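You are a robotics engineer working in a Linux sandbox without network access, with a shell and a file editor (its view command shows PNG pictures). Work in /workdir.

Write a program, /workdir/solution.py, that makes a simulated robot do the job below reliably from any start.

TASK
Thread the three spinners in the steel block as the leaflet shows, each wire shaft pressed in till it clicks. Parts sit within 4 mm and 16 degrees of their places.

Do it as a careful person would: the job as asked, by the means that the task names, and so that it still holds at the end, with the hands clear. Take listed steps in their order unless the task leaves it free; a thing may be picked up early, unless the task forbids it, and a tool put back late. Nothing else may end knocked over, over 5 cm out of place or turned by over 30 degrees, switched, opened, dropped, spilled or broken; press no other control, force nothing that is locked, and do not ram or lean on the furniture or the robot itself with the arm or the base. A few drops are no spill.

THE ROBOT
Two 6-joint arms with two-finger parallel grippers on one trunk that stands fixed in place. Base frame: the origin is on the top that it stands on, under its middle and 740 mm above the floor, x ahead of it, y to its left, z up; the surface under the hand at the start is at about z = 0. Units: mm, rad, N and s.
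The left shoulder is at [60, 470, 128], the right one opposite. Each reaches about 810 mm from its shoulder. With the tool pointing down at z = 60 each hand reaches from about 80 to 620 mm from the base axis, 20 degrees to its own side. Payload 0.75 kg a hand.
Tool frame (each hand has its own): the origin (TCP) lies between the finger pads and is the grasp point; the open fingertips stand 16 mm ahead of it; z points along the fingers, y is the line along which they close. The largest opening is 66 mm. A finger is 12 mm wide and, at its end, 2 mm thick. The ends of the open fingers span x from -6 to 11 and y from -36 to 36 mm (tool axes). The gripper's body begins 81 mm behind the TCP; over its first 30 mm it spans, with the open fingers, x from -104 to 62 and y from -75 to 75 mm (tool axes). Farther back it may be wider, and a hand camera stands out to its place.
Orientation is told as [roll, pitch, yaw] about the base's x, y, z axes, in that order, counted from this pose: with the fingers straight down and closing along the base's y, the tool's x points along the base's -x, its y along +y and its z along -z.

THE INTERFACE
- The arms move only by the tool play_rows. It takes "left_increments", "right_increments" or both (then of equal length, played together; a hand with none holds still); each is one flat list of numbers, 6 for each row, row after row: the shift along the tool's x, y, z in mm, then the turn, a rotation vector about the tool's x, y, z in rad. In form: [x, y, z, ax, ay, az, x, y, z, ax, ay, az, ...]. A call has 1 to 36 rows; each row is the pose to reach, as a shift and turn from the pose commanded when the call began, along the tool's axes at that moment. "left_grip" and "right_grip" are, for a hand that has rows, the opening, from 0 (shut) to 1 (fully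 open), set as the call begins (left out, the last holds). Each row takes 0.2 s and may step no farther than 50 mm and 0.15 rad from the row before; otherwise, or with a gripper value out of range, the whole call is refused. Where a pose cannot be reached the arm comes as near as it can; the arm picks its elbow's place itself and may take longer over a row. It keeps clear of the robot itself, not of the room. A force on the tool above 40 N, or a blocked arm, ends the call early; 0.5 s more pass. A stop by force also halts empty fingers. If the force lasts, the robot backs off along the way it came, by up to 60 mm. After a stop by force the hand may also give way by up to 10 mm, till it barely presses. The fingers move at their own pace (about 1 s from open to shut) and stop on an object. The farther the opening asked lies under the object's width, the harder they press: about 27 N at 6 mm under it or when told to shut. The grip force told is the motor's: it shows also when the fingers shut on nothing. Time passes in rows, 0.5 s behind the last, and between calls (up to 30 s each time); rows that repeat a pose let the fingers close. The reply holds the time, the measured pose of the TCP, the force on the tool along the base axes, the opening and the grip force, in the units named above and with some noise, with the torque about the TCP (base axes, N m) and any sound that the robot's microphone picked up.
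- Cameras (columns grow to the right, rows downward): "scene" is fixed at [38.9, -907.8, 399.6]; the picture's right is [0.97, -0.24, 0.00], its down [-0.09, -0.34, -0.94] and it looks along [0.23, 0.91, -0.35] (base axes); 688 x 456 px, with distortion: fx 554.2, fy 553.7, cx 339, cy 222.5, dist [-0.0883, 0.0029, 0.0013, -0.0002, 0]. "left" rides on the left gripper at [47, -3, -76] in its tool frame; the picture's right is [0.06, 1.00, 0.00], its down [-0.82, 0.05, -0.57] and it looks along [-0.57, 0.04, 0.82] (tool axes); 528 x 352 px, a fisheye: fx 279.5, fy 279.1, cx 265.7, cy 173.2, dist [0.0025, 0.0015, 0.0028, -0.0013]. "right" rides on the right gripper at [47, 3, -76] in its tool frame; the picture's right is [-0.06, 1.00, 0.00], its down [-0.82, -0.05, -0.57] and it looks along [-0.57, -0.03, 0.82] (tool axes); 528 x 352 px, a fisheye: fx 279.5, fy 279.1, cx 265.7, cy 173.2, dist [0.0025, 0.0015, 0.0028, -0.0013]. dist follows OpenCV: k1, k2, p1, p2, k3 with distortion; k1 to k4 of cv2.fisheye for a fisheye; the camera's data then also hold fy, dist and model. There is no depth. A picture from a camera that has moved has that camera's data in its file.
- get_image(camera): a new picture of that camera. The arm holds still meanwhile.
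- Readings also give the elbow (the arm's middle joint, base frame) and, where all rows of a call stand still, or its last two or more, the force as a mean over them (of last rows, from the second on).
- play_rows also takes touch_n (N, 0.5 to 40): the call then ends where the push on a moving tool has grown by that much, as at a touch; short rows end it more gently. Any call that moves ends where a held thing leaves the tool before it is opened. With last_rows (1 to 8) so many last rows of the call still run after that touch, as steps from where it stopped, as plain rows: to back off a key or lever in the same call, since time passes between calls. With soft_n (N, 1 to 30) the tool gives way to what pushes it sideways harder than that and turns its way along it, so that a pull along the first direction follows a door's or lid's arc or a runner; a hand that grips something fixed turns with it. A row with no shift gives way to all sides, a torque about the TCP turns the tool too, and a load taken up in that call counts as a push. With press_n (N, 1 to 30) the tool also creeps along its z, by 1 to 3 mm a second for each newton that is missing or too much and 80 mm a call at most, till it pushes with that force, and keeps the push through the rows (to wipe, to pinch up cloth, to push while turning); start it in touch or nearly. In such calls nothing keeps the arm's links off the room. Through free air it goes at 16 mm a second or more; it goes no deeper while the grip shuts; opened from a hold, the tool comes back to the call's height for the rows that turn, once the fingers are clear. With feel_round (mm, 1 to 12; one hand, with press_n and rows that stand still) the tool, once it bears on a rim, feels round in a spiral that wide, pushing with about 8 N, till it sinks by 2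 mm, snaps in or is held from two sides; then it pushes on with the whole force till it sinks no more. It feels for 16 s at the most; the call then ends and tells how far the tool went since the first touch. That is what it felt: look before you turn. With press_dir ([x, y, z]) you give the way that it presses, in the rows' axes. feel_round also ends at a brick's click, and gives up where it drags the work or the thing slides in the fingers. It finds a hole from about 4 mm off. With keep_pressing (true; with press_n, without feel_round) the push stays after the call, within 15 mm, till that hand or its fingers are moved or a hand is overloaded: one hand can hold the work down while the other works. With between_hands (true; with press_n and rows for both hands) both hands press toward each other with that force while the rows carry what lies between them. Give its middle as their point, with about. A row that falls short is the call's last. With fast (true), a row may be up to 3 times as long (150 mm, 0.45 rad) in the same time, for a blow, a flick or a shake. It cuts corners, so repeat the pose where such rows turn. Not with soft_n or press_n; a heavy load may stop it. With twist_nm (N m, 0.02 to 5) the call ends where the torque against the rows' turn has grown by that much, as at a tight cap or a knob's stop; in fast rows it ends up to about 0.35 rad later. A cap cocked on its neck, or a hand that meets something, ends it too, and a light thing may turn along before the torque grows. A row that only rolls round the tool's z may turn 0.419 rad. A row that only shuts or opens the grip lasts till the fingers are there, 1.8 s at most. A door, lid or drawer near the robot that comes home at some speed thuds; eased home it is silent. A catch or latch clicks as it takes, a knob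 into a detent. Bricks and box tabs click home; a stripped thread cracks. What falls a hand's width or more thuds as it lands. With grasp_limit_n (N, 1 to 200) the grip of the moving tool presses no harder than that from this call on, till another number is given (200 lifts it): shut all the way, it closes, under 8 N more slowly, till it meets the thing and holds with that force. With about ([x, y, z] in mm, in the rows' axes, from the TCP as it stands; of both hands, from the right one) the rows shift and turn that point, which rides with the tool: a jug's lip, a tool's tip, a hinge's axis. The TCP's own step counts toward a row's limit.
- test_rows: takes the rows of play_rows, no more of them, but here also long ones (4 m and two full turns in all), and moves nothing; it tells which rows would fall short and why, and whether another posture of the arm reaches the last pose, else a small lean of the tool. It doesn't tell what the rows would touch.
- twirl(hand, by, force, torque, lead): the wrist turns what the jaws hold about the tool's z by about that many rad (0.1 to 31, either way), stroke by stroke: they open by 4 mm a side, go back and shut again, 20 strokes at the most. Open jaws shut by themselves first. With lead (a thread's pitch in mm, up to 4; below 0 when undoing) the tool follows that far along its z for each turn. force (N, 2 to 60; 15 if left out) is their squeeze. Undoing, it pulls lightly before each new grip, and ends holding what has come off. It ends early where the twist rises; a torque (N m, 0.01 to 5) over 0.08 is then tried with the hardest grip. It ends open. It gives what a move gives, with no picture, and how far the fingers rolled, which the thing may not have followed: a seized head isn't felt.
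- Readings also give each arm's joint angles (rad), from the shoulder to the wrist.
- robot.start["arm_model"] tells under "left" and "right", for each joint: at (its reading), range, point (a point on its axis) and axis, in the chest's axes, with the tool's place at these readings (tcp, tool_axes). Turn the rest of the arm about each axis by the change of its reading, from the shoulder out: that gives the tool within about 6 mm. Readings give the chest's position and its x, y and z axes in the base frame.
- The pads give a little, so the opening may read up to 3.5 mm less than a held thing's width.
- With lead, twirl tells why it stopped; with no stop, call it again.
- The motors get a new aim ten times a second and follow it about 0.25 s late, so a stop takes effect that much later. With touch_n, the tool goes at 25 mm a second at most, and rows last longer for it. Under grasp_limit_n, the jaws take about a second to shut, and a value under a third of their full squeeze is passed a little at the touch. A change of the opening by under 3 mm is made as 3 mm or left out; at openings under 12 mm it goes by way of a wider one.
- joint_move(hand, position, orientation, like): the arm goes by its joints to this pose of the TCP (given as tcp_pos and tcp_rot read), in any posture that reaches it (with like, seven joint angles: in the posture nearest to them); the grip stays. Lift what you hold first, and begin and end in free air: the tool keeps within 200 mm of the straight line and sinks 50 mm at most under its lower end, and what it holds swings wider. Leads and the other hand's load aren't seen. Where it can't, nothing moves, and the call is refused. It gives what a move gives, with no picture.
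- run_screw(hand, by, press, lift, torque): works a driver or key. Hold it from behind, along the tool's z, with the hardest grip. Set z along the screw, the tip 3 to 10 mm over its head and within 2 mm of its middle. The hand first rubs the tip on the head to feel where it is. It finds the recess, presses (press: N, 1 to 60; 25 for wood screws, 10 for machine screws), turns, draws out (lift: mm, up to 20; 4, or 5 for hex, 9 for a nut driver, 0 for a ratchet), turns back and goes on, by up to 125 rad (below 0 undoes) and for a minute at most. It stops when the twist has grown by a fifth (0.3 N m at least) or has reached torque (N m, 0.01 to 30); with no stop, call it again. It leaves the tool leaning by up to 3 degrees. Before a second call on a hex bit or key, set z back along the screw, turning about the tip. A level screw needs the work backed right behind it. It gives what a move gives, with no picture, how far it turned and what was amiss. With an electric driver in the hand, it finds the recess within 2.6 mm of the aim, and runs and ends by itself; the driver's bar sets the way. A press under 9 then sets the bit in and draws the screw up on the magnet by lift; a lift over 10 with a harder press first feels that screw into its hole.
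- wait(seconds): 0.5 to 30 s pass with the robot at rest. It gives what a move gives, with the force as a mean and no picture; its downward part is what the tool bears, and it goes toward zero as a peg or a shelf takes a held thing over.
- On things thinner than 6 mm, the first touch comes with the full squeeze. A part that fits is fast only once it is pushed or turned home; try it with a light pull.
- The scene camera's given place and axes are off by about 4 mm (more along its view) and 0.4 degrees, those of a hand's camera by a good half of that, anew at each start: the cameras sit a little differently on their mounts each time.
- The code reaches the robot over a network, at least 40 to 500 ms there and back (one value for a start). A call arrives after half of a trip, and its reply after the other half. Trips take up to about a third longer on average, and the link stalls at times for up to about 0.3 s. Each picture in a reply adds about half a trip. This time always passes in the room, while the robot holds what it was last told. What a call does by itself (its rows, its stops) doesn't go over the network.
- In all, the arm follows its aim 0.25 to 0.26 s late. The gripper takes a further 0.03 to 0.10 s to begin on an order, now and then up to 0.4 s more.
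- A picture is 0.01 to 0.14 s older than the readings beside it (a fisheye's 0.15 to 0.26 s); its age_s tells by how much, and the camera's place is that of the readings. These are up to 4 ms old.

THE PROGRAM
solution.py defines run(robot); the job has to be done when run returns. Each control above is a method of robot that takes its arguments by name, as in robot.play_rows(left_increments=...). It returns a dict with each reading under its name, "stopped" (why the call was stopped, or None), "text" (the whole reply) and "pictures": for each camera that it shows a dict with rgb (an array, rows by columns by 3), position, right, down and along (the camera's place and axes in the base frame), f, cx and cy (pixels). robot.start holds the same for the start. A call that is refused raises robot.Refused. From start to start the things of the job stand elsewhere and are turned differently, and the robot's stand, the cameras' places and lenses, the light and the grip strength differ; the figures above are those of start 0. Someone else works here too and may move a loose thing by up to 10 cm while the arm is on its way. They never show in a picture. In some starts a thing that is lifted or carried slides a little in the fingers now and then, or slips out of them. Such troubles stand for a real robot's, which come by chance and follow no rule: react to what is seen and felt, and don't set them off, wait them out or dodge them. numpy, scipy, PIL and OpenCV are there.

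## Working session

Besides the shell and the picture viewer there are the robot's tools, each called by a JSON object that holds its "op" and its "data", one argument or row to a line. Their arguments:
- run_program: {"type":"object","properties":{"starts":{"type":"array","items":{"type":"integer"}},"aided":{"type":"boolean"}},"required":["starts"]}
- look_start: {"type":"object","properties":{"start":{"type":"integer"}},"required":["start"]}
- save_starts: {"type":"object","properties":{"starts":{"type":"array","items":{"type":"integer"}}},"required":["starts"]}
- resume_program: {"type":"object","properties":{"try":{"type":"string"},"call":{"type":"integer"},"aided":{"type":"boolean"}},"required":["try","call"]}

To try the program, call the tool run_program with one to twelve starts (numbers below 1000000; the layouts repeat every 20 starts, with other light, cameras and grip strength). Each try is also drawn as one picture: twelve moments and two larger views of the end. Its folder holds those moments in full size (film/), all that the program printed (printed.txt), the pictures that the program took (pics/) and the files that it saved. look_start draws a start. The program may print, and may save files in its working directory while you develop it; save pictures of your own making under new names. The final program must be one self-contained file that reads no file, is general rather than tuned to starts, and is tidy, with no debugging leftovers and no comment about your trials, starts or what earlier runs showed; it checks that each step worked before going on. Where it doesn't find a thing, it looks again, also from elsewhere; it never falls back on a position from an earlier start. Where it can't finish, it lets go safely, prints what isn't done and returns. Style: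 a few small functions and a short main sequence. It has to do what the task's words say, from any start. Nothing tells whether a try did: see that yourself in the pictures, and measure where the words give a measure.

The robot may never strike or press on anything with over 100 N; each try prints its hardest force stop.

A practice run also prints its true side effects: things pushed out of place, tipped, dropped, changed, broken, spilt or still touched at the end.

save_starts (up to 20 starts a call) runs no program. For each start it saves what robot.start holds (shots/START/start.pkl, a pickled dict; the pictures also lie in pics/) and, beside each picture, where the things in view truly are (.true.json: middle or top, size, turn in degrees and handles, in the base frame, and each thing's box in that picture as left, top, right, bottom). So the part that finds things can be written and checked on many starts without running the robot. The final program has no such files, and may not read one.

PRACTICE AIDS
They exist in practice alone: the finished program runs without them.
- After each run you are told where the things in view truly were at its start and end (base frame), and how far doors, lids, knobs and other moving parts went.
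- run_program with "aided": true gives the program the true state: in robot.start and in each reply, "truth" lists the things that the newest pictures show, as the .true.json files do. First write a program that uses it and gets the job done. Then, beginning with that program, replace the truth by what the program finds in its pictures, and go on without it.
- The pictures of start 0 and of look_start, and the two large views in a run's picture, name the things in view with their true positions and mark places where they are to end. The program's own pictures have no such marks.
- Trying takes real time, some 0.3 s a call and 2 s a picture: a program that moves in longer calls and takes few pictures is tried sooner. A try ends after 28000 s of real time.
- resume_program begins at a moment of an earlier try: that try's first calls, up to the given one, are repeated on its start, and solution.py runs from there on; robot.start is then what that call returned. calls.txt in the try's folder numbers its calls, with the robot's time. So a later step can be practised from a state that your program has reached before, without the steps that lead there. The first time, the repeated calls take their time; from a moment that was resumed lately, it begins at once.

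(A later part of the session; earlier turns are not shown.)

```bash
cd /workdir; cat src/70_picking.py
```

```text
# ---------------------------------------------------------------- picking up and laying down

CLOSE_BLURS = (8, 6, 4, 3, 2, 1.5, 1, 1)
BACK_OFF = 26.0
# The cost of a grasp from which on the fingers are likely to miss a blade.
HEMMED_IN = 6.0
# The share of a sure score that will do after one, two and three rounds of pictures.
LENIENCE = (1.0, 0.8, 0.6)


def sharpen(bench, thing, views):
    """A thing's pose as close pictures show it."""
    shape, standing = thing.shape, thing.axis[2] > 0.98
    on_wire = any(stack and stack[0] is not thing and np.linalg.norm((thing.p - stack[0].p)[:2]) < 5 for stack in bench.stacks.values())
    views = bench.unhidden(views, thing.middle, but=thing)
    swivel = 0.2 if not standing else {'skirt': 0.06, 'blade': (0.02, 0.02, 0.2)}.get(shape.kind, 0.003)
    options = dict(shift=6.0, swivel=swivel, blurs=CLOSE_BLURS)
    guess = upright(thing, thing.p[2]) if standing and shape.kind != 'skirt' else thing
    seen = best_fit([guess], views, **options)
    if on_wire and seen.score < 1.5 * shape.sure_score:
        seen = max(seen, find_on_wire(shape, thing.p, thing.p[2] + np.array([-5, 0, 5]), views), key=lambda s: s.score)
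    elif not on_wire and (seen.score < shape.sure_score or shape.kind == 'blade'):
        guesses = [Sighting(shape, guess.p + shift, guess.R) for shift in grid((-7, 0, 7), (-7, 0, 7), 0)]
        seen = best_fit(guesses + [identify(shape, thing.middle, views)], views, **options)
    note('  sharpen', shape, 'score %.2f match %.2f' % (seen.score, seen.match), 'moved', seen.middle - thing.middle, 'turned %.1f' % np.degrees(np.linalg.norm(rotvec(seen.R @ thing.R.T))), 'tilt %.1f' % np.degrees(np.arccos(min(seen.axis[2], 1))), 'low %.1f' % seen.at(shape.points)[:, 2].min(), fits=[(seen, views)])  #D
    return seen


def sight_held(hand, views):
    """Updates the pose of the thing in the fingers. One camera hardly sees it swing, so that takes clear evidence."""
    held, site, views = hand.held.anchor, hand.held.site, [view.in_hand() for view in views]
    if hand.opening < 0.3 * site.width:
        raise Stopped(f'the {held.shape} has left the fingers')
    up, pads = unit(hand.pose[1][2] * [1, 0, 1]), held.at(site.middle)
    options = dict(axes=np.c_[np.cross([0, 1, 0], up), [0, 1, 0], up], pivot=site.middle)
    seen = best_fit([held], views, shift=(0.35, 0.4, 1.2), swivel=(0.03, 0.003, 0.1), blurs=CLOSE_BLURS[2:], **options)
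    guesses = [Sighting(held.shape, pads + R @ (held.p - pads) - drop * up, R @ held.R)
               for R in about(1, np.radians((-50, -25, 0, 25, 50))) for drop in (0, 4)]
    other = best_fit(guesses, views, shift=(1.0, 0.6, 3.0), swivel=(0.04, 0.3, 0.1), blurs=CLOSE_BLURS, **options)
    note('   loose score %.2f match %.2f' % (other.score, other.match), 'moved', (other.at(site.middle) - pads) @ options['axes'], 'turned', np.degrees(rotvec(other.R @ held.R.T)) @ options['axes'], 'TAKEN' * int(other.score > 1.3 * seen.score + 0.04))  #D
    if other.score > 1.3 * seen.score + 0.04:
        seen = other  #D
        hand.held = Held(other, site)
    else:
        hand.held = Held(seen, site, held)
    note('  held score %.2f match %.2f' % (seen.score, seen.match), 'moved', (seen.at(site.middle) - pads) @ options['axes'], 'turned', np.degrees(rotvec(seen.R @ held.R.T)) @ options['axes'], 'y %.2f' % seen.at(site.middle)[1], 'lean %.0f' % np.degrees(np.arctan2(-seen.axis[0], -seen.axis[2])), 'op', hand.opening, fits=[(seen, views)])  #D


def close_on(bench, grasp):
    """Goes to a planned grasp and shuts the fingers on the thing."""
    hand, back = grasp.hand, -grasp.R[:, 2]
    bench.room(hand).travel(hand.arm.inverse(grasp.p + BACK_OFF * back, grasp.R))
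    hand.home_in(grasp.p, grasp.R, back, (17, 9, 4, 0), 0.9)
    hand.grip(0, 6, grasp_limit_n=grasp.site.force)
    note('  shut', hand.opening, 'off', (hand.pose[0] - grasp.p) @ grasp.R, np.degrees(rotvec(grasp.R.T @ hand.pose[1])))  #D
    if not -4 - 0.15 * grasp.site.width < hand.opening - grasp.site.width < 2:
        hand.grip(grasp.opening, 4)
        hand.line(grasp.p + BACK_OFF * back, grasp.R)
        raise Stopped(f'the fingers missed the {grasp.thing.shape}')
    held = Held(grasp.thing.in_frame(*hand.pose), grasp.site)
    note('  in hand y %.1f' % held.at(grasp.site.middle)[1], fits=[(held, [])])  #D
    held.p[1] -= held.at(grasp.site.middle)[1]
    return held


def look_and_plan(bench, grasp, onward):
    """Looks at a thing from beside its grasp and plans the grasp anew; again while in doubt, or if much has changed."""
    hand, thing, views, doubts = grasp.hand, grasp.thing, [], 0
    hand.grip(grasp.opening, 3)
    for _ in range(5):
        room = bench.room(hand)
        views += room.pictures_from(viewpoints_beside(room, few(thing.balls), grasp.p - grasp.R @ (10, 0, 32), grasp.R, views))
        seen = sharpen(bench, thing, views)
        if seen.score < LENIENCE[doubts] * thing.shape.sure_score or not bench.admits(seen):
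            doubts += 1
            if doubts == len(LENIENCE):
                break
            continue
        moved, tipped = np.linalg.norm(seen.middle - thing.middle), seen.axis @ thing.axis < 0.9
        thing.p, thing.R = seen.p, seen.R
        before, grasp = grasp, plan_grasp(bench, hand, thing, onward, near=grasp.R)
        note('  replanned', grasp)  #D
        if grasp is None:
            return None
        if grasp.opening != before.opening:
            hand.grip(grasp.opening, 4)
        if moved > 7:
            views = []
        elif len(views) > 4 or not (tipped or np.linalg.norm(rotvec(grasp.R @ before.R.T)) > 0.4):
            return grasp
    bench.absent.append(thing)
    raise Stopped(f'the {thing.shape} is not where it was')


def peg_in(bench, thing):
    """If a thing sits on a peg or in the rack: how far above its foot that ends, and the board. Else 0 and None."""
    for side, board in bench.boards.items():
        for x, y, top in PEGS[side] + RACK * (side < 0):
            if thing.axis[2] > 0.95 and np.linalg.norm((board.at((x, y, 0)) - thing.p)[:2]) < 6.5:
                return top - thing.p[2], board
    return 0.0, None


def lift_clear(bench, hand, thing):
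    """Lifts the held thing, in short steps while a peg runs through it, and sees that the board stays behind."""
    (p, R), (top, board) = hand.pose, peg_in(bench, thing)
    tight = max(top - MOUTH[thing.shape.kind], 0)
    if board:
        for rise in np.linspace(0, tight + 2, int(tight / 5) + 2)[1:]:
            hand.line(p + rise * UP, R, step=2, learn=False)
            note('   lift', rise.round(), hand.pose[0] - p - rise * UP)  #D
        before = hand.look().without_held()
        hand.line(p + (tight + 18) * UP, R, step=7)
        if has_come_along(before, hand.look().without_held(), board, thing.p):
            hand.line(p, R, step=3, learn=False)
            let_go(hand, p - BACK_OFF * R[:, 2])
            raise Stopped(f'the {thing.shape} sticks on its peg')
    for colour, stack in bench.stacks.items():
        if stack and np.linalg.norm((thing.p - stack[0].p)[:2]) < 5:
            top = entry_of(bench, colour)[2] - thing.p[2]
    hand.line(p + max(top + 14, tight + 18, 32) * UP, R, step=7)


def pick_up(bench, planned, onward):
    """Takes a loose thing and lifts it off whatever it is on, unless a close look speaks against the planned grasp."""
    hand, thing, grasp = planned.hand, planned.thing, look_and_plan(bench, planned, onward)
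    if cost_of(grasp) > max(planned.cost + 3, HEMMED_IN):
        park(bench, hand)
        return False
    bench.missed.append(grasp)
    hand.held = close_on(bench, grasp)
    bench.loose.remove(thing)
    lift_clear(bench, hand, thing)
    sight_held(hand, [hand.look()])
    bench.missed.pop()
    return True


def resting_places(bench, hand):
    """Poses over the bare table for the held thing, the likely best first: in free room, its top toward the shoulder."""
    held, shape, room, arm = hand.held, hand.held.shape, bench.room(hand), hand.arm
    spots = grid(np.arange(150, 480, 30), np.arange(-480, 481, 30), 8)
    free = np.min([room.to_balls(spots, room.balls)] + [slab.gap(spots) for slab in room.slabs], 0)
    way = (arm.shoulder - spots)[:, :2]
    cost = np.where(free > 35, short_of(free, 70, 20) + ((np.linalg.norm(way, axis=1) - 390) / 80) ** 2, np.inf)
    cost += short_of(420, abs(spots[:, :2]).max(1), 30)
    tilts = np.radians([tilt for tilt, _ in RESTS[shape.kind]])
    askews = (0, -0.3, 0.3, -0.8, 0.8, -1.5, 1.5)
    k, swerve, tilt, askew, fall = grid(np.argsort(cost)[:14], np.arange(-9, 9) * np.pi / 9, tilts, askews, (1.5, 5, 9)).T
    k = k.astype(int)
    axes = about(2, np.arctan2(way[k, 1], way[k, 0]) + swerve + np.pi * (tilt < 0)) @ about(1, tilt + askew)
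    feet = spots[k] - apply(axes, shape.middle)
    feet[:, 2] = fall - (axes[:, 2] @ shape.points.T).min(1)
    q = arm.inverse(*held.tool_pose(feet, axes))
    total = cost[k] + room_cost(room, q, held.site.width + 8, -1.0) + arm.strain(q)
    total += (tilt != 0) * (1 + 2 * swerve ** 2) + 1.5 * fall + 30 * abs(askew)
    return [Sighting(shape, feet[j], axes[j]) for j in np.argsort(total)[:12:2] if np.isfinite(total[j])]


def lay_down(bench, hand, rate=None):
    """Puts the held thing on the bare table; rate gives the cost of going on from a place."""
    held, places = hand.held, resting_places(bench, hand)
    if not places:
        raise Stopped(f'no place to lay the {held.shape} down')
    place = min(places, key=rate) if rate else places[0]
    p, R = held.tool_pose(place.p, place.R)
    note('  lay down', place.p, 'tilt %.0f' % np.degrees(np.arccos(place.axis[2])))  #D
    bench.room(hand).travel(hand.arm.inverse(p + 32 * UP, R))
    for above in (22, 12, 5, 0):
        hand.line(p + above * UP, R, step=4, learn=above > 5)
        if hand.pose[0][2] > p[2] + above + 6:
            break
    bench.loose.append(held.from_frame(*hand.pose))
    let_go(hand, hand.pose[0] - BACK_OFF * R[:, 2])


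def let_go(hand, away):
    """Opens the fingers and draws the TCP back to this point."""
    held, hand.held = hand.held, None
    hand.grip(held.site.width + 10, 4)
    hand.line(away, step=7)


def park(bench, hand):
    bench.room(hand).travel(parked(hand))


def best_grasp(bench, things, onward):
    """The best grasp of any of these things, with the nearer hand if that does well; onward gives a hand's rating."""
    best = None
    for hand in sorted(bench.hands, key=lambda h: min(np.linalg.norm(t.p - h.arm.shoulder) for t in things)):
        if best is None or best.cost > 5:
            for thing in things:
                best = plan_grasp(bench, hand, thing, onward(hand), limit=best.cost if best else 25) or best
    return best


def cost_of(grasp):
    return grasp.cost if grasp else np.inf


def rating(bench, thing, onward):
    """Rates another place for a thing by the best grasp that it would allow there."""
    def rate(place):
        loose, bench.loose = bench.loose, [other for other in bench.loose if other is not thing]
        grasp, bench.loose = best_grasp(bench, [place], onward), loose
        return cost_of(grasp)
    return rate


def fetch(bench, colour, shape):
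    """Gets a thing into a hand in a way that lets it be threaded; one that lies awkwardly is moved elsewhere first."""
    def onward(hand):
        return threading_cost(bench, hand, colour)

    def anyhow(hand):
        return lambda held: 0.0

    for worst in (7.0, 9.0, 11.0, 15.0, 25.0):
        things = [thing for thing in bench.loose if thing.shape is shape]
        things = [thing for thing in things if np.linalg.norm((thing.p - bench.hole(colour))[:2]) < 5] or things
        if not things:
            raise Stopped(f'no {shape} in sight')
        grasp = best_grasp(bench, things, onward)
        note(' plan', grasp)  #D
        shift = None if cost_of(grasp) < worst else best_grasp(bench, things, anyhow)
        if cost_of(grasp) < max(worst, min(cost_of(shift), HEMMED_IN) + 2):
            if pick_up(bench, grasp, onward(grasp.hand)):
                return grasp.hand
        elif shift:
            note(' shift', shift)  #D
            if pick_up(bench, shift, anyhow(shift.hand)):
                lay_down(bench, shift.hand, rating(bench, shift.thing, onward))
                park(bench, shift.hand)
    raise Stopped(f'no way to grasp the {shape}')
```

```bash
cd /workdir; cat src/72_threading.py src/80_job.py
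```

```text
# ---------------------------------------------------------------- threading

# Where to try, ahead of and beside the place that the pictures give; each round begins with new pictures.
SEARCH = [[(0, 0), (-1.4, 0), (1.4, 0)], [(0, 0), (-2.7, 0), (2.7, 0)], [(0.7, 1.5), (-0.7, -1.5), (-4, 0), (4, 0)],
          [(0, 0), (-1.4, 1.3), (1.4, -1.3), (-2.7, -1), (2.7, 1)]]


def plan_descent(bench, hand, colour):
    """The held thing's axes on the way down at this station, and how far above its seat to let go."""
    cost, heading, above = best_descent(bench, bench.room(hand), colour, hand.held)
    note('  descent cost %.1f heading %.0f above %.0f' % (cost, np.degrees(heading_error(bench, heading)), above))  #D
    if np.isinf(cost):
        raise Stopped(f'no way to bring the {hand.held.shape} down as it is held')
    return about(2, heading), above


def find_hole(bench, colour, views):
    """Updates the block's place from close pictures of one hole; tells whether they show it."""
    guess = Sighting(Shape('hole', colour, marks(colour, STATIONS[colour])), bench.block.p, bench.block.R)
    seen = fit(guess, views, (3.0, 3.0, 0.7), (1e-3, 1e-3, 0.02), CLOSE_BLURS)
    note('  target match %.2f' % seen.match, 'moved', seen.middle - guess.middle, 'spread', seen.spread[:3], fits=[(seen, views)])  #D
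    found = seen.match > 0.2 and seen.spread[:2].max() < 1.0
    if found:
        bench.block = upright(Sighting(BLOCK, seen.p, seen.R), seen.p[2])
    return found


def find_tip(bench, colour, views, bare):
    """Updates a wire's place from close pictures of its bare end; tells whether they show it."""
    shift, count = find_line(views, bare[0], bare[-1], 2.2 if len(bench.stacks[colour]) == 1 else 1.5)
    note('  target match %.2f' % (count / 10), 'moved', shift, fits=[(Sighting(Shape('tip', colour, [Piece(bare[[0, -1]], 'steel', 30)]), shift, np.eye(3)), views)])  #D
    for thing in bench.stacks[colour] if count > 1 else ():
        thing.p = thing.p + shift
    return count > 1


def take_aim(bench, hand, colour, axes):
    """Looks at the station from several sides, and updates its place and that of the thing in the fingers."""
    room, shape, entry, views = bench.room(hand), hand.held.shape, entry_of(bench, colour), []
    p, R = hand.held.tool_pose(entry + (12 - min(MOUTH[shape.kind], 0)) * UP, axes)
    bare = min(entry[2] - seat_of(bench, colour)[2] - 2, 50)
    points = entry + (lathe((4.8, 0))[::6] if shape is WIRE else np.linspace(-bare * UP, 0, 6))
    for count in (2 if shape is WIRE else 3, 2, 2):
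        views += room.pictures_from(viewpoints_beside(room, points, p, R, views, count))
        sight_held(hand, views[-count:])
        past = [view.without_held() for view in views]
        if find_hole(bench, colour, past) if shape is WIRE else find_tip(bench, colour, past, points):
            return
    raise Stopped(f'the {colour} station is not where it was')


def is_caught(hand):
    """Feels whether the held thing is kept from moving sideways, as by a wire that runs through it."""
    (p, R), ends = hand.pose, []
    for side in (5, -5):
        hand.line(p + side * R[:, 1], R, step=2.5, learn=False, hold=2)
        ends.append((hand.pose[0] - p) @ R[:, 1])
    hand.line(p + np.mean(ends) * R[:, 1], R, step=2.5, learn=False, hold=2)
    note('   apart', np.r_[ends[0] - ends[1], np.mean(ends)], hand.pose[0] - p)  #D
    return ends[0] - ends[1] < 7.4 and np.linalg.norm((hand.pose[0] - p)[:2]) < 2.8


def enter(hand, mouth, axes):
    """Lowers the mouth of the held thing through this point; tells whether it went in, and rises again if not."""
    p, R = hand.held.tool_pose(mouth - MOUTH[hand.held.shape.kind] * UP, axes)
    hand.home_in(p + 2.5 * UP, R, UP, (8, 3.5, 0), 0.7)
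    note('  hover', hand.pose[0] - p)  #D
    for depth in (2, 5.5, 9.5):
        hand.line(p - depth * UP, R, step=1.6, learn=False)
        note('   depth', depth, hand.pose[0] - p + depth * UP)  #D
        if hand.pose[0][2] > p[2] - depth + 4:
            break
    else:
        if hand.held.shape is WIRE or is_caught(hand):
            return True
    hand.line(p + 14 * UP, R, step=4, learn=False)
    return False


def search(bench, hand, colour):
    """Gets the held thing started on its wire, or a wire in its hole; tells how far above its seat to let go."""
    mouth = MOUTH[hand.held.shape.kind]
    for tries in SEARCH:
        take_aim(bench, hand, colour, plan_descent(bench, hand, colour)[0])
        (axes, above), anchor = plan_descent(bench, hand, colour), hand.held.anchor
        p, R = hand.held.tool_pose(entry_of(bench, colour) + (max(18, 14 + mouth) - mouth) * UP, axes)
        bench.room(hand).travel(hand.arm.inverse(p + 6 * (mouth > 0) * UP, R))
        if mouth > 0:
            hand.home_in(p, R, UP, (4, 0), 2.0)
        for ahead, aside in tries:
            if enter(hand, entry_of(bench, colour) + ahead * unit(np.cross(R[:, 1], UP)) + aside * R[:, 1], axes):
                return above
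            sight_held(hand, [hand.look()])
            if hand.held.anchor is not anchor:
                break
        hand.line(p + 6 * UP, R, step=7)
    raise Stopped(f'the {hand.held.shape} does not go in')


def put_on(bench, hand, colour):
    """Brings the held thing onto its wire, or a wire into its hole, lowers it to its seat and lets go."""
    shape, hand.clicked = hand.held.shape, False
    above = search(bench, hand, colour)
    start, R = hand.pose
    p = start + (seat_of(bench, colour)[2] + above - hand.held.from_frame(start, R).p[2]) * UP
    hand.line(p + 3 * UP if start[2] > p[2] + 6 else start, R, step=7, learn=False)
    hand.line(p, R, step=2, learn=False)
    note('  seated', hand.pose[0] - p, hand.opening)  #D
    if np.linalg.norm((hand.pose[0] - p)[:2]) > 3.5:
        raise Stopped(f'the {shape} is pushed aside on its way down')
    try:
        if shape is WIRE:
            hand.bear_down(35)
            hand.ease_off()
    finally:
        let_go(hand, hand.pose[0] - BACK_OFF * R[:, 2] if shape is WIRE else start + 28 * UP)


def on_station(bench, hand, colour, shape, seat, but=None, lenient=True):
    """Looks for a shape at a station, on this seat or anywhere above it; from more sides while in doubt."""
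    views, top = [], seat[2] if shape is WIRE else entry_of(bench, colour)[2] - MOUTH[shape.kind]
    turns = about(2, np.radians(np.arange(0, 360, 30 if shape.kind == 'blade' else 360)) - heading_error(bench, 0.0))
    for share, highest in zip(LENIENCE if lenient else (1.2, 1.1), (seat[2], top, top)):
        heights, room = np.arange(seat[2], highest + 5, 6), bench.room(hand)
        spot = Sighting(shape, seat + min(heights.mean() - seat[2], 15) * UP, turns[0])
        room.balls = np.vstack([room.balls, rod(spot.p, np.r_[seat[:2], top + 5], 6)] + [Sighting(shape, seat, R).balls[::3] for R in turns])
        for q in viewpoints_beside(room, few(spot.balls), *side_view(room, spot, views), views):
            clear = room.room_at(hand.joints[None], hand.opening)[0] > 10
            views += (room if clear else bench.room(hand)).pictures_from([q])
        seen = find_on_wire(shape, seat, heights, bench.unhidden(views, spot.middle, but))
        note('  on station score %.2f match %.2f' % (seen.score, seen.match), 'off', seen.p - seat, 'tilt %.1f' % np.degrees(np.arccos(min(seen.axis[2], 1))), 'heading %.1f' % np.degrees(heading_error(bench, seen.heading)), fits=[(seen, views)])  #D
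        if seen.score > share * shape.sure_score and np.linalg.norm((seen.p - seat)[:2]) < 7:
            return seen
    return None


# ---------------------------------------------------------------- turning the blades

HEADING_TOLERANCE = np.radians(6.0)


def best_arc(bench, room, thing, held):
    """The postures that turn a held blade about its wire toward its heading, as far as there is room, and what is left."""
    arm, error, arcs = room.hand.arm, heading_error(bench, thing.heading), []
    for angle in (-error, np.sign(error) * 2 * np.pi - error):
        turns = np.linspace(0, angle, int(abs(angle) / 0.09) + 2)
        p, R = held.tool_pose(thing.p, about(2, turns) @ thing.R)
        q, back = arm.inverse(p, R), arm.inverse(p - BACK_OFF * R[..., 2], R)
        free = arm.allows(q, 0.06) & arm.allows(back, 0.06) & (abs(np.diff(q, axis=0, prepend=q[:1])).max(1) < 0.4)
        count = free.cumprod().sum()
        cost = arm.strain(q[:count]) + np.maximum(*(room_cost(room, at[:count], held.site.width + 8, -1.0) for at in (q, back)))
        count = max((cost < 9).cumprod().sum(), 1)
        arcs.append((q[:count], abs(angle - turns[count - 1]) + 0.05 * abs(angle)))
        if count == len(turns):
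            break
    return min(arcs, key=lambda arc: arc[1])


def turn_blade(bench, colour, thing):
    """Grips a threaded blade, turns it toward the heading that the leaflet shows, lets go and looks at it."""
    def onward(hand):
        room = bench.room(hand, but=thing)
        return lambda held: 5 * best_arc(bench, room, thing, held)[1]

    grasp = best_grasp(bench, [thing], onward)
    note(' turn', grasp, 'by %.0f' % -np.degrees(heading_error(bench, thing.heading)))  #D
    grasp = grasp and look_and_plan(bench, grasp, onward(grasp.hand))
    if grasp is None:
        raise Stopped(f'no way to grasp the {thing.shape}')
    hand = grasp.hand
    hand.held = close_on(bench, grasp)
    try:
        hand.follow(best_arc(bench, bench.room(hand, but=thing), thing, hand.held)[0], learn=False)
        thing.R = hand.held.from_frame(*hand.pose).R
        note('  turned to %.0f' % np.degrees(heading_error(bench, thing.heading)))  #D
    finally:
        let_go(hand, hand.pose[0] - BACK_OFF * hand.pose[1][:, 2])
    sight_blade(bench, hand, colour, thing)


def sight_blade(bench, hand, colour, thing):
    seen = on_station(bench, hand, colour, thing.shape, seat_of(bench, colour, bench.stacks[colour].index(thing)), but=thing)
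    if seen is None:
        raise Stopped(f'the {thing.shape} is not on the {colour} wire')
    thing.p, thing.R = seen.p, seen.R
    park(bench, hand)


# ---------------------------------------------------------------- the job

ATTEMPTS = 7


def get_ready(bench):
    """Surveys the table, calibrates both arms on its pictures and finds the things."""
    for hand in bench.hands:
        hand.sync()
    views = survey(bench.hands)
    spots, misfit = calibrate(bench.hands, views)
    for hand in bench.hands:
        hand.grey = table_grey([view for view in views if view.hand is hand])
    bench.leaflet = find_leaflet(spots)
    bench.take_stock(views)
    bench.level()
    note('ready: misfit %.2f' % misfit, len(spots), len(bench.loose))  #D


def get_clear(bench, hand):
    """Lifts a hand from wherever it has stopped, lays down what it still holds and parks it."""
    if hand.held is None or hand.opening < 0.3 * hand.held.site.width:
        hand.held = None
        hand.grip(max(hand.opening + 4, 16), 4)
    (p, R), top = hand.pose, SURVEY_HEIGHT + (20 if hand.held else 0)
    for _ in range(2):
        path = hand.arm.inverse(grid(p[0], p[1], np.arange(hand.pose[0][2], top, 10)), R)
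        path = path[hand.arm.allows(path, -0.02).cumprod() > 0]
        if len(path) > 1:
            hand.follow(path, learn=False)
    hand.sync()
    if hand.held:
        lay_down(bench, hand)
    park(bench, hand)


def start_afresh(bench):
    """Frees both hands and finds everything anew."""
    for hand in sorted(bench.hands, key=lambda h: h.pose[0][2]):
        get_clear(bench, hand)
    bench.surveys += 1
    bench.take_stock(survey(bench.hands, bench.surveys))


def with_retries(bench, action):
    """Does an action; after a mishap the table is surveyed again and the action is told so."""
    for attempt in range(ATTEMPTS):
        try:
            if attempt:
                start_afresh(bench)
            return action(attempt > 0)
        except Stopped as why:
            print('Trouble:', why)
            note('!!!!!', why, [f.name for f in traceback.extract_tb(why.__traceback__)[1:]])  #D
    raise Stopped(f'given up after {ATTEMPTS} attempts')


def nearer_hand(bench, colour):
    return min(bench.hands, key=lambda hand: np.linalg.norm(bench.hole(colour) - hand.arm.shoulder))


def is_seated(bench, hand, colour, shape, lenient):
    """Looks whether a thing has come to its seat and books it there; one that is short of it counts as loose."""
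    seat = seat_of(bench, colour)
    seen = on_station(bench, hand, colour, shape, seat, lenient=lenient)
    seated = seen and seen.p[2] < seat[2] + (3.3 if shape.kind == 'blade' else 4.5)
    seated = seated and (shape is not WIRE or any(h.clicked for h in bench.hands))
    if seen:
        bench.loose = [thing for thing in bench.loose if np.linalg.norm((thing.p - seat)[:2]) > 12]
        (bench.stacks[colour] if seated else bench.loose).append(upright(seen, seen.p[2]) if shape is WIRE else seen)
    park(bench, hand)
    return seated


def add_part(bench, colour, shape):
    """Threads one thing, or presses one wire in."""
    def attempt(again):
        nonlocal brought
        if len(bench.stacks[colour]) > count:
            return
        if brought and is_seated(bench, nearer_hand(bench, colour), colour, shape, lenient=False):
            return bench.take_stock(bench.views)
        hand, brought = fetch(bench, colour, shape), True
        put_on(bench, hand, colour)
        if not is_seated(bench, hand, colour, shape, lenient=True):
            raise Stopped(f'the {shape} has not come to its seat')

    count, brought = len(bench.stacks[colour]), False
    for hand in bench.hands:
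        hand.clicked = False
    with_retries(bench, attempt)


def align_blades(bench, colour, look_first=False):
    """Turns the blade on this wire, if there is one, till it points as the leaflet shows."""
    def attempt(again):
        if again or look_first:
            sight_blade(bench, nearer_hand(bench, colour), colour, thing)
        for _ in range(6):
            if abs(heading_error(bench, thing.heading)) < HEADING_TOLERANCE * (2 if look_first else 1):
                return
            turn_blade(bench, colour, thing)
        raise Stopped(f'the {thing.shape} does not turn')

    for thing in bench.stacks[colour]:
        if thing.shape.kind == 'blade':
            with_retries(bench, attempt)


def thread_spinners(bench):
    for step in STEPS:
        for colour in sorted(step, key=lambda c: -np.linalg.norm(bench.hole(c) - bench.hands[0].arm.shoulder)):
            add_part(bench, colour, step[colour])
            if step[colour].kind == 'blade':
                align_blades(bench, colour)
    for colour in STATIONS:
        align_blades(bench, colour, look_first=True)


def give_up(bench, why):
    """Tells what is missing and gets the hands empty and out of the way."""
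    print(f'Not finished: {why}.')
    for colour in STATIONS:
        print(f'Missing at the {colour} label:', ', '.join(map(str, bench.missing(colour))) or 'no part')
    for hand in bench.hands:
        try:
            if bench.block:
                get_clear(bench, hand)
        except Stopped as trouble:
            print(f'The {hand.name} hand stays where it is: {trouble}.')


def run(robot):
    bench = Bench((Hand(robot, 'left'), Hand(robot, 'right')))
    try:
        get_ready(bench)
        thread_spinners(bench)
        print('The three spinners are threaded.')
    except Stopped as why:
        give_up(bench, why)
```

```bash
cd /workdir; cat src/66_plan.py src/64_bench.py
```

```text
# ---------------------------------------------------------------- choosing grasps and postures

class Site:
    """Where a kind of thing can be held: its width there (along y of the axes), the line on which the pads touch, a cost."""

    def __init__(self, width, low, high, cost=0.0, force=200.0, axes=np.eye(3)):
        self.width, self.touch, self.cost, self.force = width, np.linspace(low, high, 6), cost, force
        self.middle, self.axes = self.touch.mean(0), axes


SITES = {'wire': [Site(7.5, 4 * UP, 4 * UP)],
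         'skirt': [Site(15.0, 37 * UP, 46 * UP), Site(29.6, 8 * UP, 14 * UP, 6.0, 8.0)],
         'weight': [Site(14.0, 5 * UP, 12 * UP)],
         'bead': [Site(13.0, 6 * UP, 6 * UP)],
         'blade': [Site(8.0, 2 * UP, 11 * UP), Site(32.1, (18.7, 0, -15.7), (19.8, 0, -18.5), 4.0, 12.0),
                   Site(54.9, (11.2, -1, -11.1), (11.2, 1, -11.1), 4.0, 12.0, about(1, 0.988) @ about(2, np.pi / 2))]}
# The height on each kind's axis that has to meet the hole or the wire's tip.
MOUTH = {'wire': EYE_END, 'skirt': 34.0, 'weight': 0.0, 'bead': 0.0, 'blade': 0.0}
# How far above a threaded thing's foot the next one comes to rest.
HEIGHT = {'wire': 4.0, 'skirt': 48.0, 'weight': 26.0, 'bead': 12.0, 'blade': 12.0}
# How far above its seat a thing may well be let go: a wire has to be pressed, and a blade cants on the wire and sticks.
FREE_FALL = {'wire': 0.5, 'blade': 2.0}


class Held(Sighting):
    """A thing in a hand, told in the tool's frame; its anchor is where it was when last known to have moved."""

    def __init__(self, thing, site, anchor=None):
        super().__init__(thing.shape, thing.p, thing.R)
        self.site, self.anchor = site, anchor or self

    def tool_pose(self, foot, axes):
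        """The TCP and the tool's axes that put the thing in this pose."""
        R = axes @ self.R.T
        return foot - R @ self.p, R

    def load(self):
        """A few points spread over the thing."""
        points = self.balls[:, :3] if self.shape is not WIRE else np.vstack([self.balls[:, :3], self.at(EYE_END * UP)])
        return points[np.unique(points // 9, axis=0, return_index=True)[1]]


def seat_of(bench, colour, below=None):
    """Where the foot of the next thing at this station is to end, or of the one with so many things below it."""
    stack, hole = bench.stacks[colour][:below], bench.hole(colour)
    return np.r_[(stack[0].p if stack else hole)[:2], hole[2] + 3 + sum(HEIGHT[thing.shape.kind] for thing in stack)]


def entry_of(bench, colour):
    """The point that the mouth of the next thing at this station has to pass."""
    stack, hole = bench.stacks[colour], bench.hole(colour)
    return np.r_[stack[0].p[:2], hole[2] + 3 + WIRE_TIP] if stack else hole


def room_cost(room, q, opening, least=-2.5):
    """The cost of how little room each posture leaves; infinite where there is too little."""
    fine, cost = room.hand.arm.allows(q, 0.06), np.full(len(q), np.inf)
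    if fine.any():
        front, rest = room.gaps(q[fine], opening)
        cost[fine] = np.where((front > least) & (rest > 4), short_of(front, 3.0, 1.6) + short_of(rest, 14, 6), np.inf)
    return cost


def descents(bench, room, colour, held, headings):
    """For each heading of a held thing over its station: a cost, and how far above its seat the hand has to let go."""
    kind, arm = held.shape.kind, room.hand.arm
    seat, entry = seat_of(bench, colour), entry_of(bench, colour)
    fall = entry[2] - seat[2] - MOUTH[kind]
    above = np.r_[fall + max(MOUTH[kind], 0) + 20, np.maximum(fall - 7, 0) * np.array([1, 0.7, 0.45, 0.25, 0.12]), 3, 1]
    q = arm.inverse(*held.tool_pose((seat + above[:, None] * UP)[:, None], about(2, headings)))
    costs = np.full(q.shape[:2], np.inf)
    for k in range(len(above)):
        going = np.isfinite(costs[k - 1]) & (abs(q[k] - q[k - 1]).max(1) < 1.2) if k else np.ones(len(headings), bool)
        costs[k, going] = room_cost(room, q[k, going], held.site.width + 3, -0.5) + arm.strain(q[k, going]) * (1 if k < 2 else 0.3)
    total = np.maximum.accumulate(np.nan_to_num(costs, nan=np.inf, posinf=np.inf))[1:] + above[1:, None] / FREE_FALL.get(kind, 12.0)
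    return total.min(0), above[1:][total.argmin(0)]


def heading_error(bench, heading):
    return wrap(heading - bench.block.heading - BLADE_HEADING)


def best_descent(bench, room, colour, held, step=6):
    """The cost, the thing's heading and the height of letting go for the best way to bring it down at its station."""
    headings = np.radians(np.arange(0, 360, step)) - heading_error(bench, 0.0)
    costs, above = descents(bench, room, colour, held, headings)
    if held.shape.kind == 'blade':
        off = abs(heading_error(bench, headings))
        costs = costs + 0.8 * (off > 0.01) + 0.3 * off
    return costs.min(), headings[costs.argmin()], above[costs.argmin()]


def holds(shape, site):
    """Ways to hold a shape at a site: the TCP and the tool's axes in its frame, a cost, and groups of like ways.

    A wire is held with a corner of the fingertips just above its flange, to press on it there.
    """
    sides = np.arange(0, 360, 10) if shape.kind != 'blade' else (0, 180) if site.cost else np.r_[-40:41:10, 140:221:10]
    if shape is WIRE:
        lean, side, z = grid(np.radians((-50, -45, 45, 50, 55)), np.radians(sides), 16).T
        x = np.where(lean > 0, 8.0, -3.5)
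    else:
        lean, side, x, z = grid(np.radians(np.arange(-170, 181, 10)), np.radians(sides), (-5.5, -3, 0, 2.5, 5, 7.5, 10), (8, 10.5, 12.5, 14.5)).T
    R, pad, middle = site.axes @ tool_axes(side, lean), np.c_[x, 0 * x, z], site.middle
    on_pad = pad[:, None] + (site.touch - middle) @ R
    firm = np.clip(np.minimum(7.25 - abs(on_pad[..., 0] - 2.25), 16 - on_pad[..., 2]) / 5, 0, 1).mean(1)
    cost = site.cost + (shape.kind == 'blade') * 8 * np.sin(side) ** 2
    if shape is not WIRE:
        cost += np.where(firm > 0.15, 5 * (1 - firm) ** 2, np.inf)
    return middle - apply(R, pad), R, cost, lean + 10 * (shape.kind == 'blade') * (np.cos(side) < 0)


def threading_cost(bench, hand, colour):
    """Rates a way of holding a thing by how well it can be seen and brought down at this station."""
    room = bench.room(hand)

    def cost(held):
        lean = np.arctan2(-held.axis[0], -held.axis[2])
        if abs(lean) > 1.95 or (held.shape.kind == 'blade' and held.site.cost):
            return np.inf
        sight = 0.5 * (lean - 0.5) ** 2 + short_of(1.2, lean, 0.3) if lean > 0 else 0.4 + 1.2 * min(-2 * lean, 1) + 0.3 * lean ** 2
        return sight + best_descent(bench, room, colour, held, 15)[0]
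    return cost


class Grasp:
    def __init__(self, hand, thing, site, p, R, opening, cost):
        self.hand, self.thing, self.site, self.p, self.R, self.opening, self.cost = hand, thing, site, p, R, opening, cost


def plan_grasp(bench, hand, thing, onward, near=None, limit=np.inf):
    """The best grasp of a thing that costs less than the limit, or None.

    onward rates each way of holding it for what is to follow; near are tool axes to keep to.
    """
    arm, room, others, best = hand.arm, bench.room(hand), bench.room(hand, but=thing), None
    room.sunk = others.sunk = np.clip(-room.to_slabs(thing.at(thing.shape.points)).min(), 0, 3)
    if thing.shape.kind != 'blade' and thing.axis[2] < 0.99:
        level = unit(np.cross(UP, thing.axis))
        thing.R = np.c_[np.cross(level, thing.axis), level, thing.axis]
    for site in SITES[thing.shape.kind]:
        local_p, local_R, cost, group = holds(thing.shape, site)
        p, R = thing.at(local_p), thing.R @ local_R
        q = arm.inverse(p, R)
        cost = cost + arm.strain(q) + 6 * R[:, 2, 1] ** 2 + 0.4 * R[:, 2, 0] ** 2
        for missed in bench.missed:
            cost += 4 * (np.linalg.norm(p - missed.p, axis=1) < 12) * (abs(R[..., 1] @ missed.R[:, 1]) > 0.9)
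        if near is not None:
            cost += np.minimum(4 * np.linalg.norm(rotvec(R @ near.T), axis=1), 1.0)
        cost[~(arm.allows(q, 0.08) & (R[:, 2, 2] < -0.3) & (cost < limit))] = np.inf
        for lift in (25, 50, 75):
            cost[~arm.allows(arm.inverse(p + lift * UP, R), 0.03)] = np.inf
        for value in np.unique(group[np.isfinite(cost)]):
            k = np.flatnonzero(group == value)[cost[group == value].argmin()]
            cost[group == value] += onward(Held(thing.in_frame(p[k], R[k]), site))
        order = np.argsort(cost)
        for first in range(0, len(order), 150):
            some = order[first:first + 150]
            some = some[cost[some] < limit]
            if not len(some):
                break
            own = ((thing.balls[:, :3] - p[some, None]) @ R[some]).astype(np.float32)
            gap = np.min([solid.gap(own, site.width + 2).min(1) for solid in GRIPPER], 0)
            cost[some] += short_of(gap, 0.2, 0.4)
            some = some[cost[some] < limit]
            shut = room_cost(others, q[some], site.width)
            for slack, extra in ((min(13.0, FULL_OPENING - site.width), 0.0), (8.0, 0.8)):
                total = cost[some] + extra + approach_cost(room, p[some], R[some], site.width + slack, shut.copy())
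                if total.min(initial=np.inf) < limit:
                    k, limit = some[total.argmin()], total.min()
                    best = Grasp(hand, thing, site, p[k], R[k], site.width + slack, limit)
    return best


def approach_cost(room, p, R, opening, worst):
    """The cost of the tightest place on the way along the fingers to each pose, or the worst cost so far."""
    for back in (0, 8, 16, 26):
        going = np.isfinite(worst)
        q = room.hand.arm.inverse(p[going] - back * R[going, :, 2], R[going])
        worst[going] = np.maximum(worst[going], room_cost(room, q, opening))
    return worst


def likeness(eyes, others):
    """A cost for each pair of eyes that look at the origin from about the same side."""
    a, b = unit(eyes), unit(np.reshape(others, (-1, 3)))
    round_it = abs(np.outer(a[:, 0], b[:, 1]) - np.outer(a[:, 1], b[:, 0]))
    return short_of(cdist(a, b), 0.55, 0.15) + short_of(round_it, 0.25, 0.1)


def viewing_costs(room, points, p, R, taken):
    """Joint angles for these tool poses, and how poorly, unsafely and as in the pictures taken each shows some points."""
    hand, (eye, axes), middle = room.hand, room.hand.mount(), points.mean(0)
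    q, load = hand.arm.inverse(p, R), hand.held and hand.held.load()
    local = (points - p[:, None]) @ R - eye
    rays, away = unit(local), np.linalg.norm(local, axis=-1)
    seen = (abs(hand.lens.pixels(local @ axes) - hand.lens.centre) < [235, 155]).all(-1)
    seen &= np.min([finger.hit(eye, rays, hand.opening, 2.0) for finger in FINGERS], 0) > away
    if load is not None:
        seen &= (((load - eye) ** 2).sum(1) - (rays @ (load - eye).T) ** 2).min(-1) > (LOAD_RADIUS + 3) ** 2
    hidden, gap = 1 - seen.mean(1), room.room_at(q, hand.opening, load)
    cost = 4 * hidden + 10 * hidden ** 2 + away.mean(1) / 50 + short_of(gap, 14, 4.5) + hand.arm.strain(q)
    cost += 0.3 * likeness(p + R @ eye - middle, [view.p - middle for view in taken]).max(1, initial=0)
    if not (gap > 5).any():
        raise Stopped('no place to look from')
    return q, np.where(gap > 5, cost, np.inf)


def viewpoints_beside(room, points, p, R, taken, count=2):
    """Postures near a pose and with much its axes, from which some points are seen from different sides."""
    aside = unit(R[:, 1] * [1, 1, 0])
    offsets = grid(np.arange(-60, 61, 20), np.arange(-48, 49, 12), (-30, -15, 0, 15, 35, 60, 100), (0, 0.35, 0.7))
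    places, axes = p + offsets[:, :3] @ np.array([np.cross(aside, UP), aside, UP]), R @ about(1, offsets[:, 3])
    q, cost = viewing_costs(room, points, places, axes, taken)
    cost = cost + np.linalg.norm(offsets[:, :3], axis=1) / 70 + 3 * offsets[:, 3]
    eyes = places + axes @ room.hand.mount()[0] - points.mean(0)
    alike = likeness(eyes, eyes)
    chosen = list(np.unravel_index((cost[:, None] + cost + alike).argmin(), alike.shape))
    while len(chosen) < count:
        chosen.append(np.argmin(cost + 0.5 * alike[chosen].sum(0)))
    return sorted(q[chosen], key=lambda q: np.linalg.norm(q - room.hand.joints))


def side_view(room, thing, taken):
    """A tool pose near the present posture for a picture of a thing from a new side."""
    heading, lean, y, z = grid(np.radians(np.arange(0, 360, 15)), np.radians((20, 35, 50)), (-10, 10), (38, 60)).T
    R = tool_axes(heading, lean)
    p = thing.middle - apply(R, np.c_[0 * y + 15, y, z])
    q, cost = viewing_costs(room, few(thing.balls), p, R, taken)
    best = np.argmin(cost + np.linalg.norm(np.nan_to_num(q) - room.hand.joints, axis=1) + (lean - 0.8) ** 2)
    return p[best], R[best]


def few(balls):
    return balls[::len(balls) // 25 + 1, :3]


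# ---------------------------------------------------------------- what is known of the table

def upright(thing, height):
    """The same thing, level and at this height."""
    return Sighting(thing.shape, np.r_[thing.p[:2], height], about(2, thing.heading))


class Bench:
    """The two hands, the fixtures, the loose parts, what is on each wire, and sightings and grasps that failed."""

    def __init__(self, hands):
        self.hands, self.stacks, self.loose = hands, {colour: [] for colour in STATIONS}, []
        self.views, self.boards, self.block, self.leaflet = [], {}, None, None
        self.absent, self.missed, self.surveys = [], [], 0

    def other(self, hand):
        return self.hands[hand is self.hands[0]]

    def take_stock(self, views):
        """Finds the fixtures and all the parts that aren't threaded yet in the pictures of a survey."""
        wood = from_above(views, BOARD_TOP, ['wood'])['wood']
        self.views, self.boards = views, {side: find_board(views, wood, side) for side in PEGS}
        before, self.block = self.block, find_block(views, self.block)
        for thing in self.threaded():
            moved = thing.in_frame(before.p, before.R).from_frame(np.r_[self.block.p[:2], before.p[2]], self.block.R)
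            thing.p, thing.R = moved.p, moved.R
        wanted = [shape for colour in STATIONS for shape in self.missing(colour)]
        racked = [fit(Sighting(WIRE, p + 3 * UP, np.eye(3)), best_views(views, p + 53 * UP), 3.0, 0.03)
                  for p in self.boards[-1].at(RACK)]
        wires = sorted(racked, key=lambda w: -w.match)[:wanted.count(WIRE)]
        self.loose = wires + find_parts(self, [s for s in wanted if s is not WIRE], wires + self.threaded())

    def likely(self, shape, point):
        """Nil inside the leaflet, the block and the boards' labels; low far from a shape's board and where it was not."""
        barred = [Slab(board.at((-101, 0, 0)), board.R, (9, 50, BOARD_TOP + 8)) for board in self.boards.values()]
        barred += [self.leaflet, self.walls()[1]]
        home = self.boards[1 if shape.kind in ('bead', 'blade') else -1]
        doubts = sum(thing.shape is shape and np.linalg.norm(thing.middle - point) < 18 for thing in self.absent)
        return all(slab.gap(point) > 0 for slab in barred) * 0.4 ** (doubts + (np.linalg.norm(point - home.p) > 280))

    def admits(self, seen):
        """Whether a sighting lies above the table and before the leaflet, whose print shows parts, too."""
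        points = seen.at(seen.shape.points)
        lowest = points[:, 2].min() - self.block.p[2]
        return lowest > -6 and self.leaflet.gap(points).min() > (-8 if lowest < 4 else -2)

    def level(self):
        """Tilts and lifts the frame so that the things rest at the known heights of table, boards, pegs and rack."""
        feet = [self.block.p] + [board.at((-101, 0, 0)) for board in self.boards.values()]
        for thing in self.loose:
            points = thing.at(thing.shape.points)
            foot = points[points[:, 2].argmin()]
            rests = np.array([RACK_TOP] if thing.shape is WIRE else [0, BOARD_TOP, 20.0])
            feet.append(foot - UP * rests[abs(foot[2] - self.block.p[2] - rests).argmin()])
        rows = np.c_[np.array(feet)[:, :2], np.ones(len(feet))]
        plane = least_squares(lambda c: rows @ c - np.array(feet)[:, 2], [0, 0, self.block.p[2]], loss='cauchy').x
        p, R = plane[2] * UP, turn([plane[1], -plane[0], 0])
        for arm in (hand.arm for hand in self.hands):
            arm.shoulder, arm.axes = (arm.shoulder - p) @ R, R.T @ arm.axes
        for view in self.views:
            view.locate()
        self.loose = [thing.in_frame(p, R) for thing in self.loose]
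        self.block = upright(self.block.in_frame(p, R), 0)
        self.boards = {side: upright(board.in_frame(p, R), 0) for side, board in self.boards.items()}

    def threaded(self):
        return [thing for stack in self.stacks.values() for thing in stack]

    def missing(self, colour):
        return [step[colour] for step in STEPS if colour in step][len(self.stacks[colour]):]

    def hole(self, colour):
        return self.block.at((STATIONS[colour], 0, BLOCK_TOP))

    def room(self, hand, but=None):
        """What this hand has to keep clear of, leaving out one thing."""
        balls = [thing.balls for thing in self.loose + self.threaded() if thing is not but]
        balls += [rod(board.at((x, y, BOARD_TOP)), board.at((x, y, top - 3.5)), 3.5)
                  for side, board in self.boards.items() for x, y, top in PEGS[side]]
        return Room(hand, self.other(hand), balls, self.decks() + self.walls() + [self.leaflet])

    def decks(self):
        return [Slab(board.p, board.R, (110, 100, BOARD_TOP)) for board in self.boards.values()]

    def walls(self):
        """The rack and the block."""
        return [Slab(self.boards[-1].at((84, 0, 0)), self.boards[-1].R, (13, 86, RACK_TOP)),
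                Slab(self.block.p, self.block.R, (130, 30, BLOCK_TOP))]

    def unhidden(self, views, point, but=None):
        """These pictures, with the other things that lie before a point counted as cover."""
        things = [thing for thing in self.loose + self.threaded() if thing is not but and thing.shape is not WIRE]
        return [view.without(thing for thing in things if np.linalg.norm(thing.middle - view.p) < np.linalg.norm(point - view.p) + 10)
                for view in views]
```

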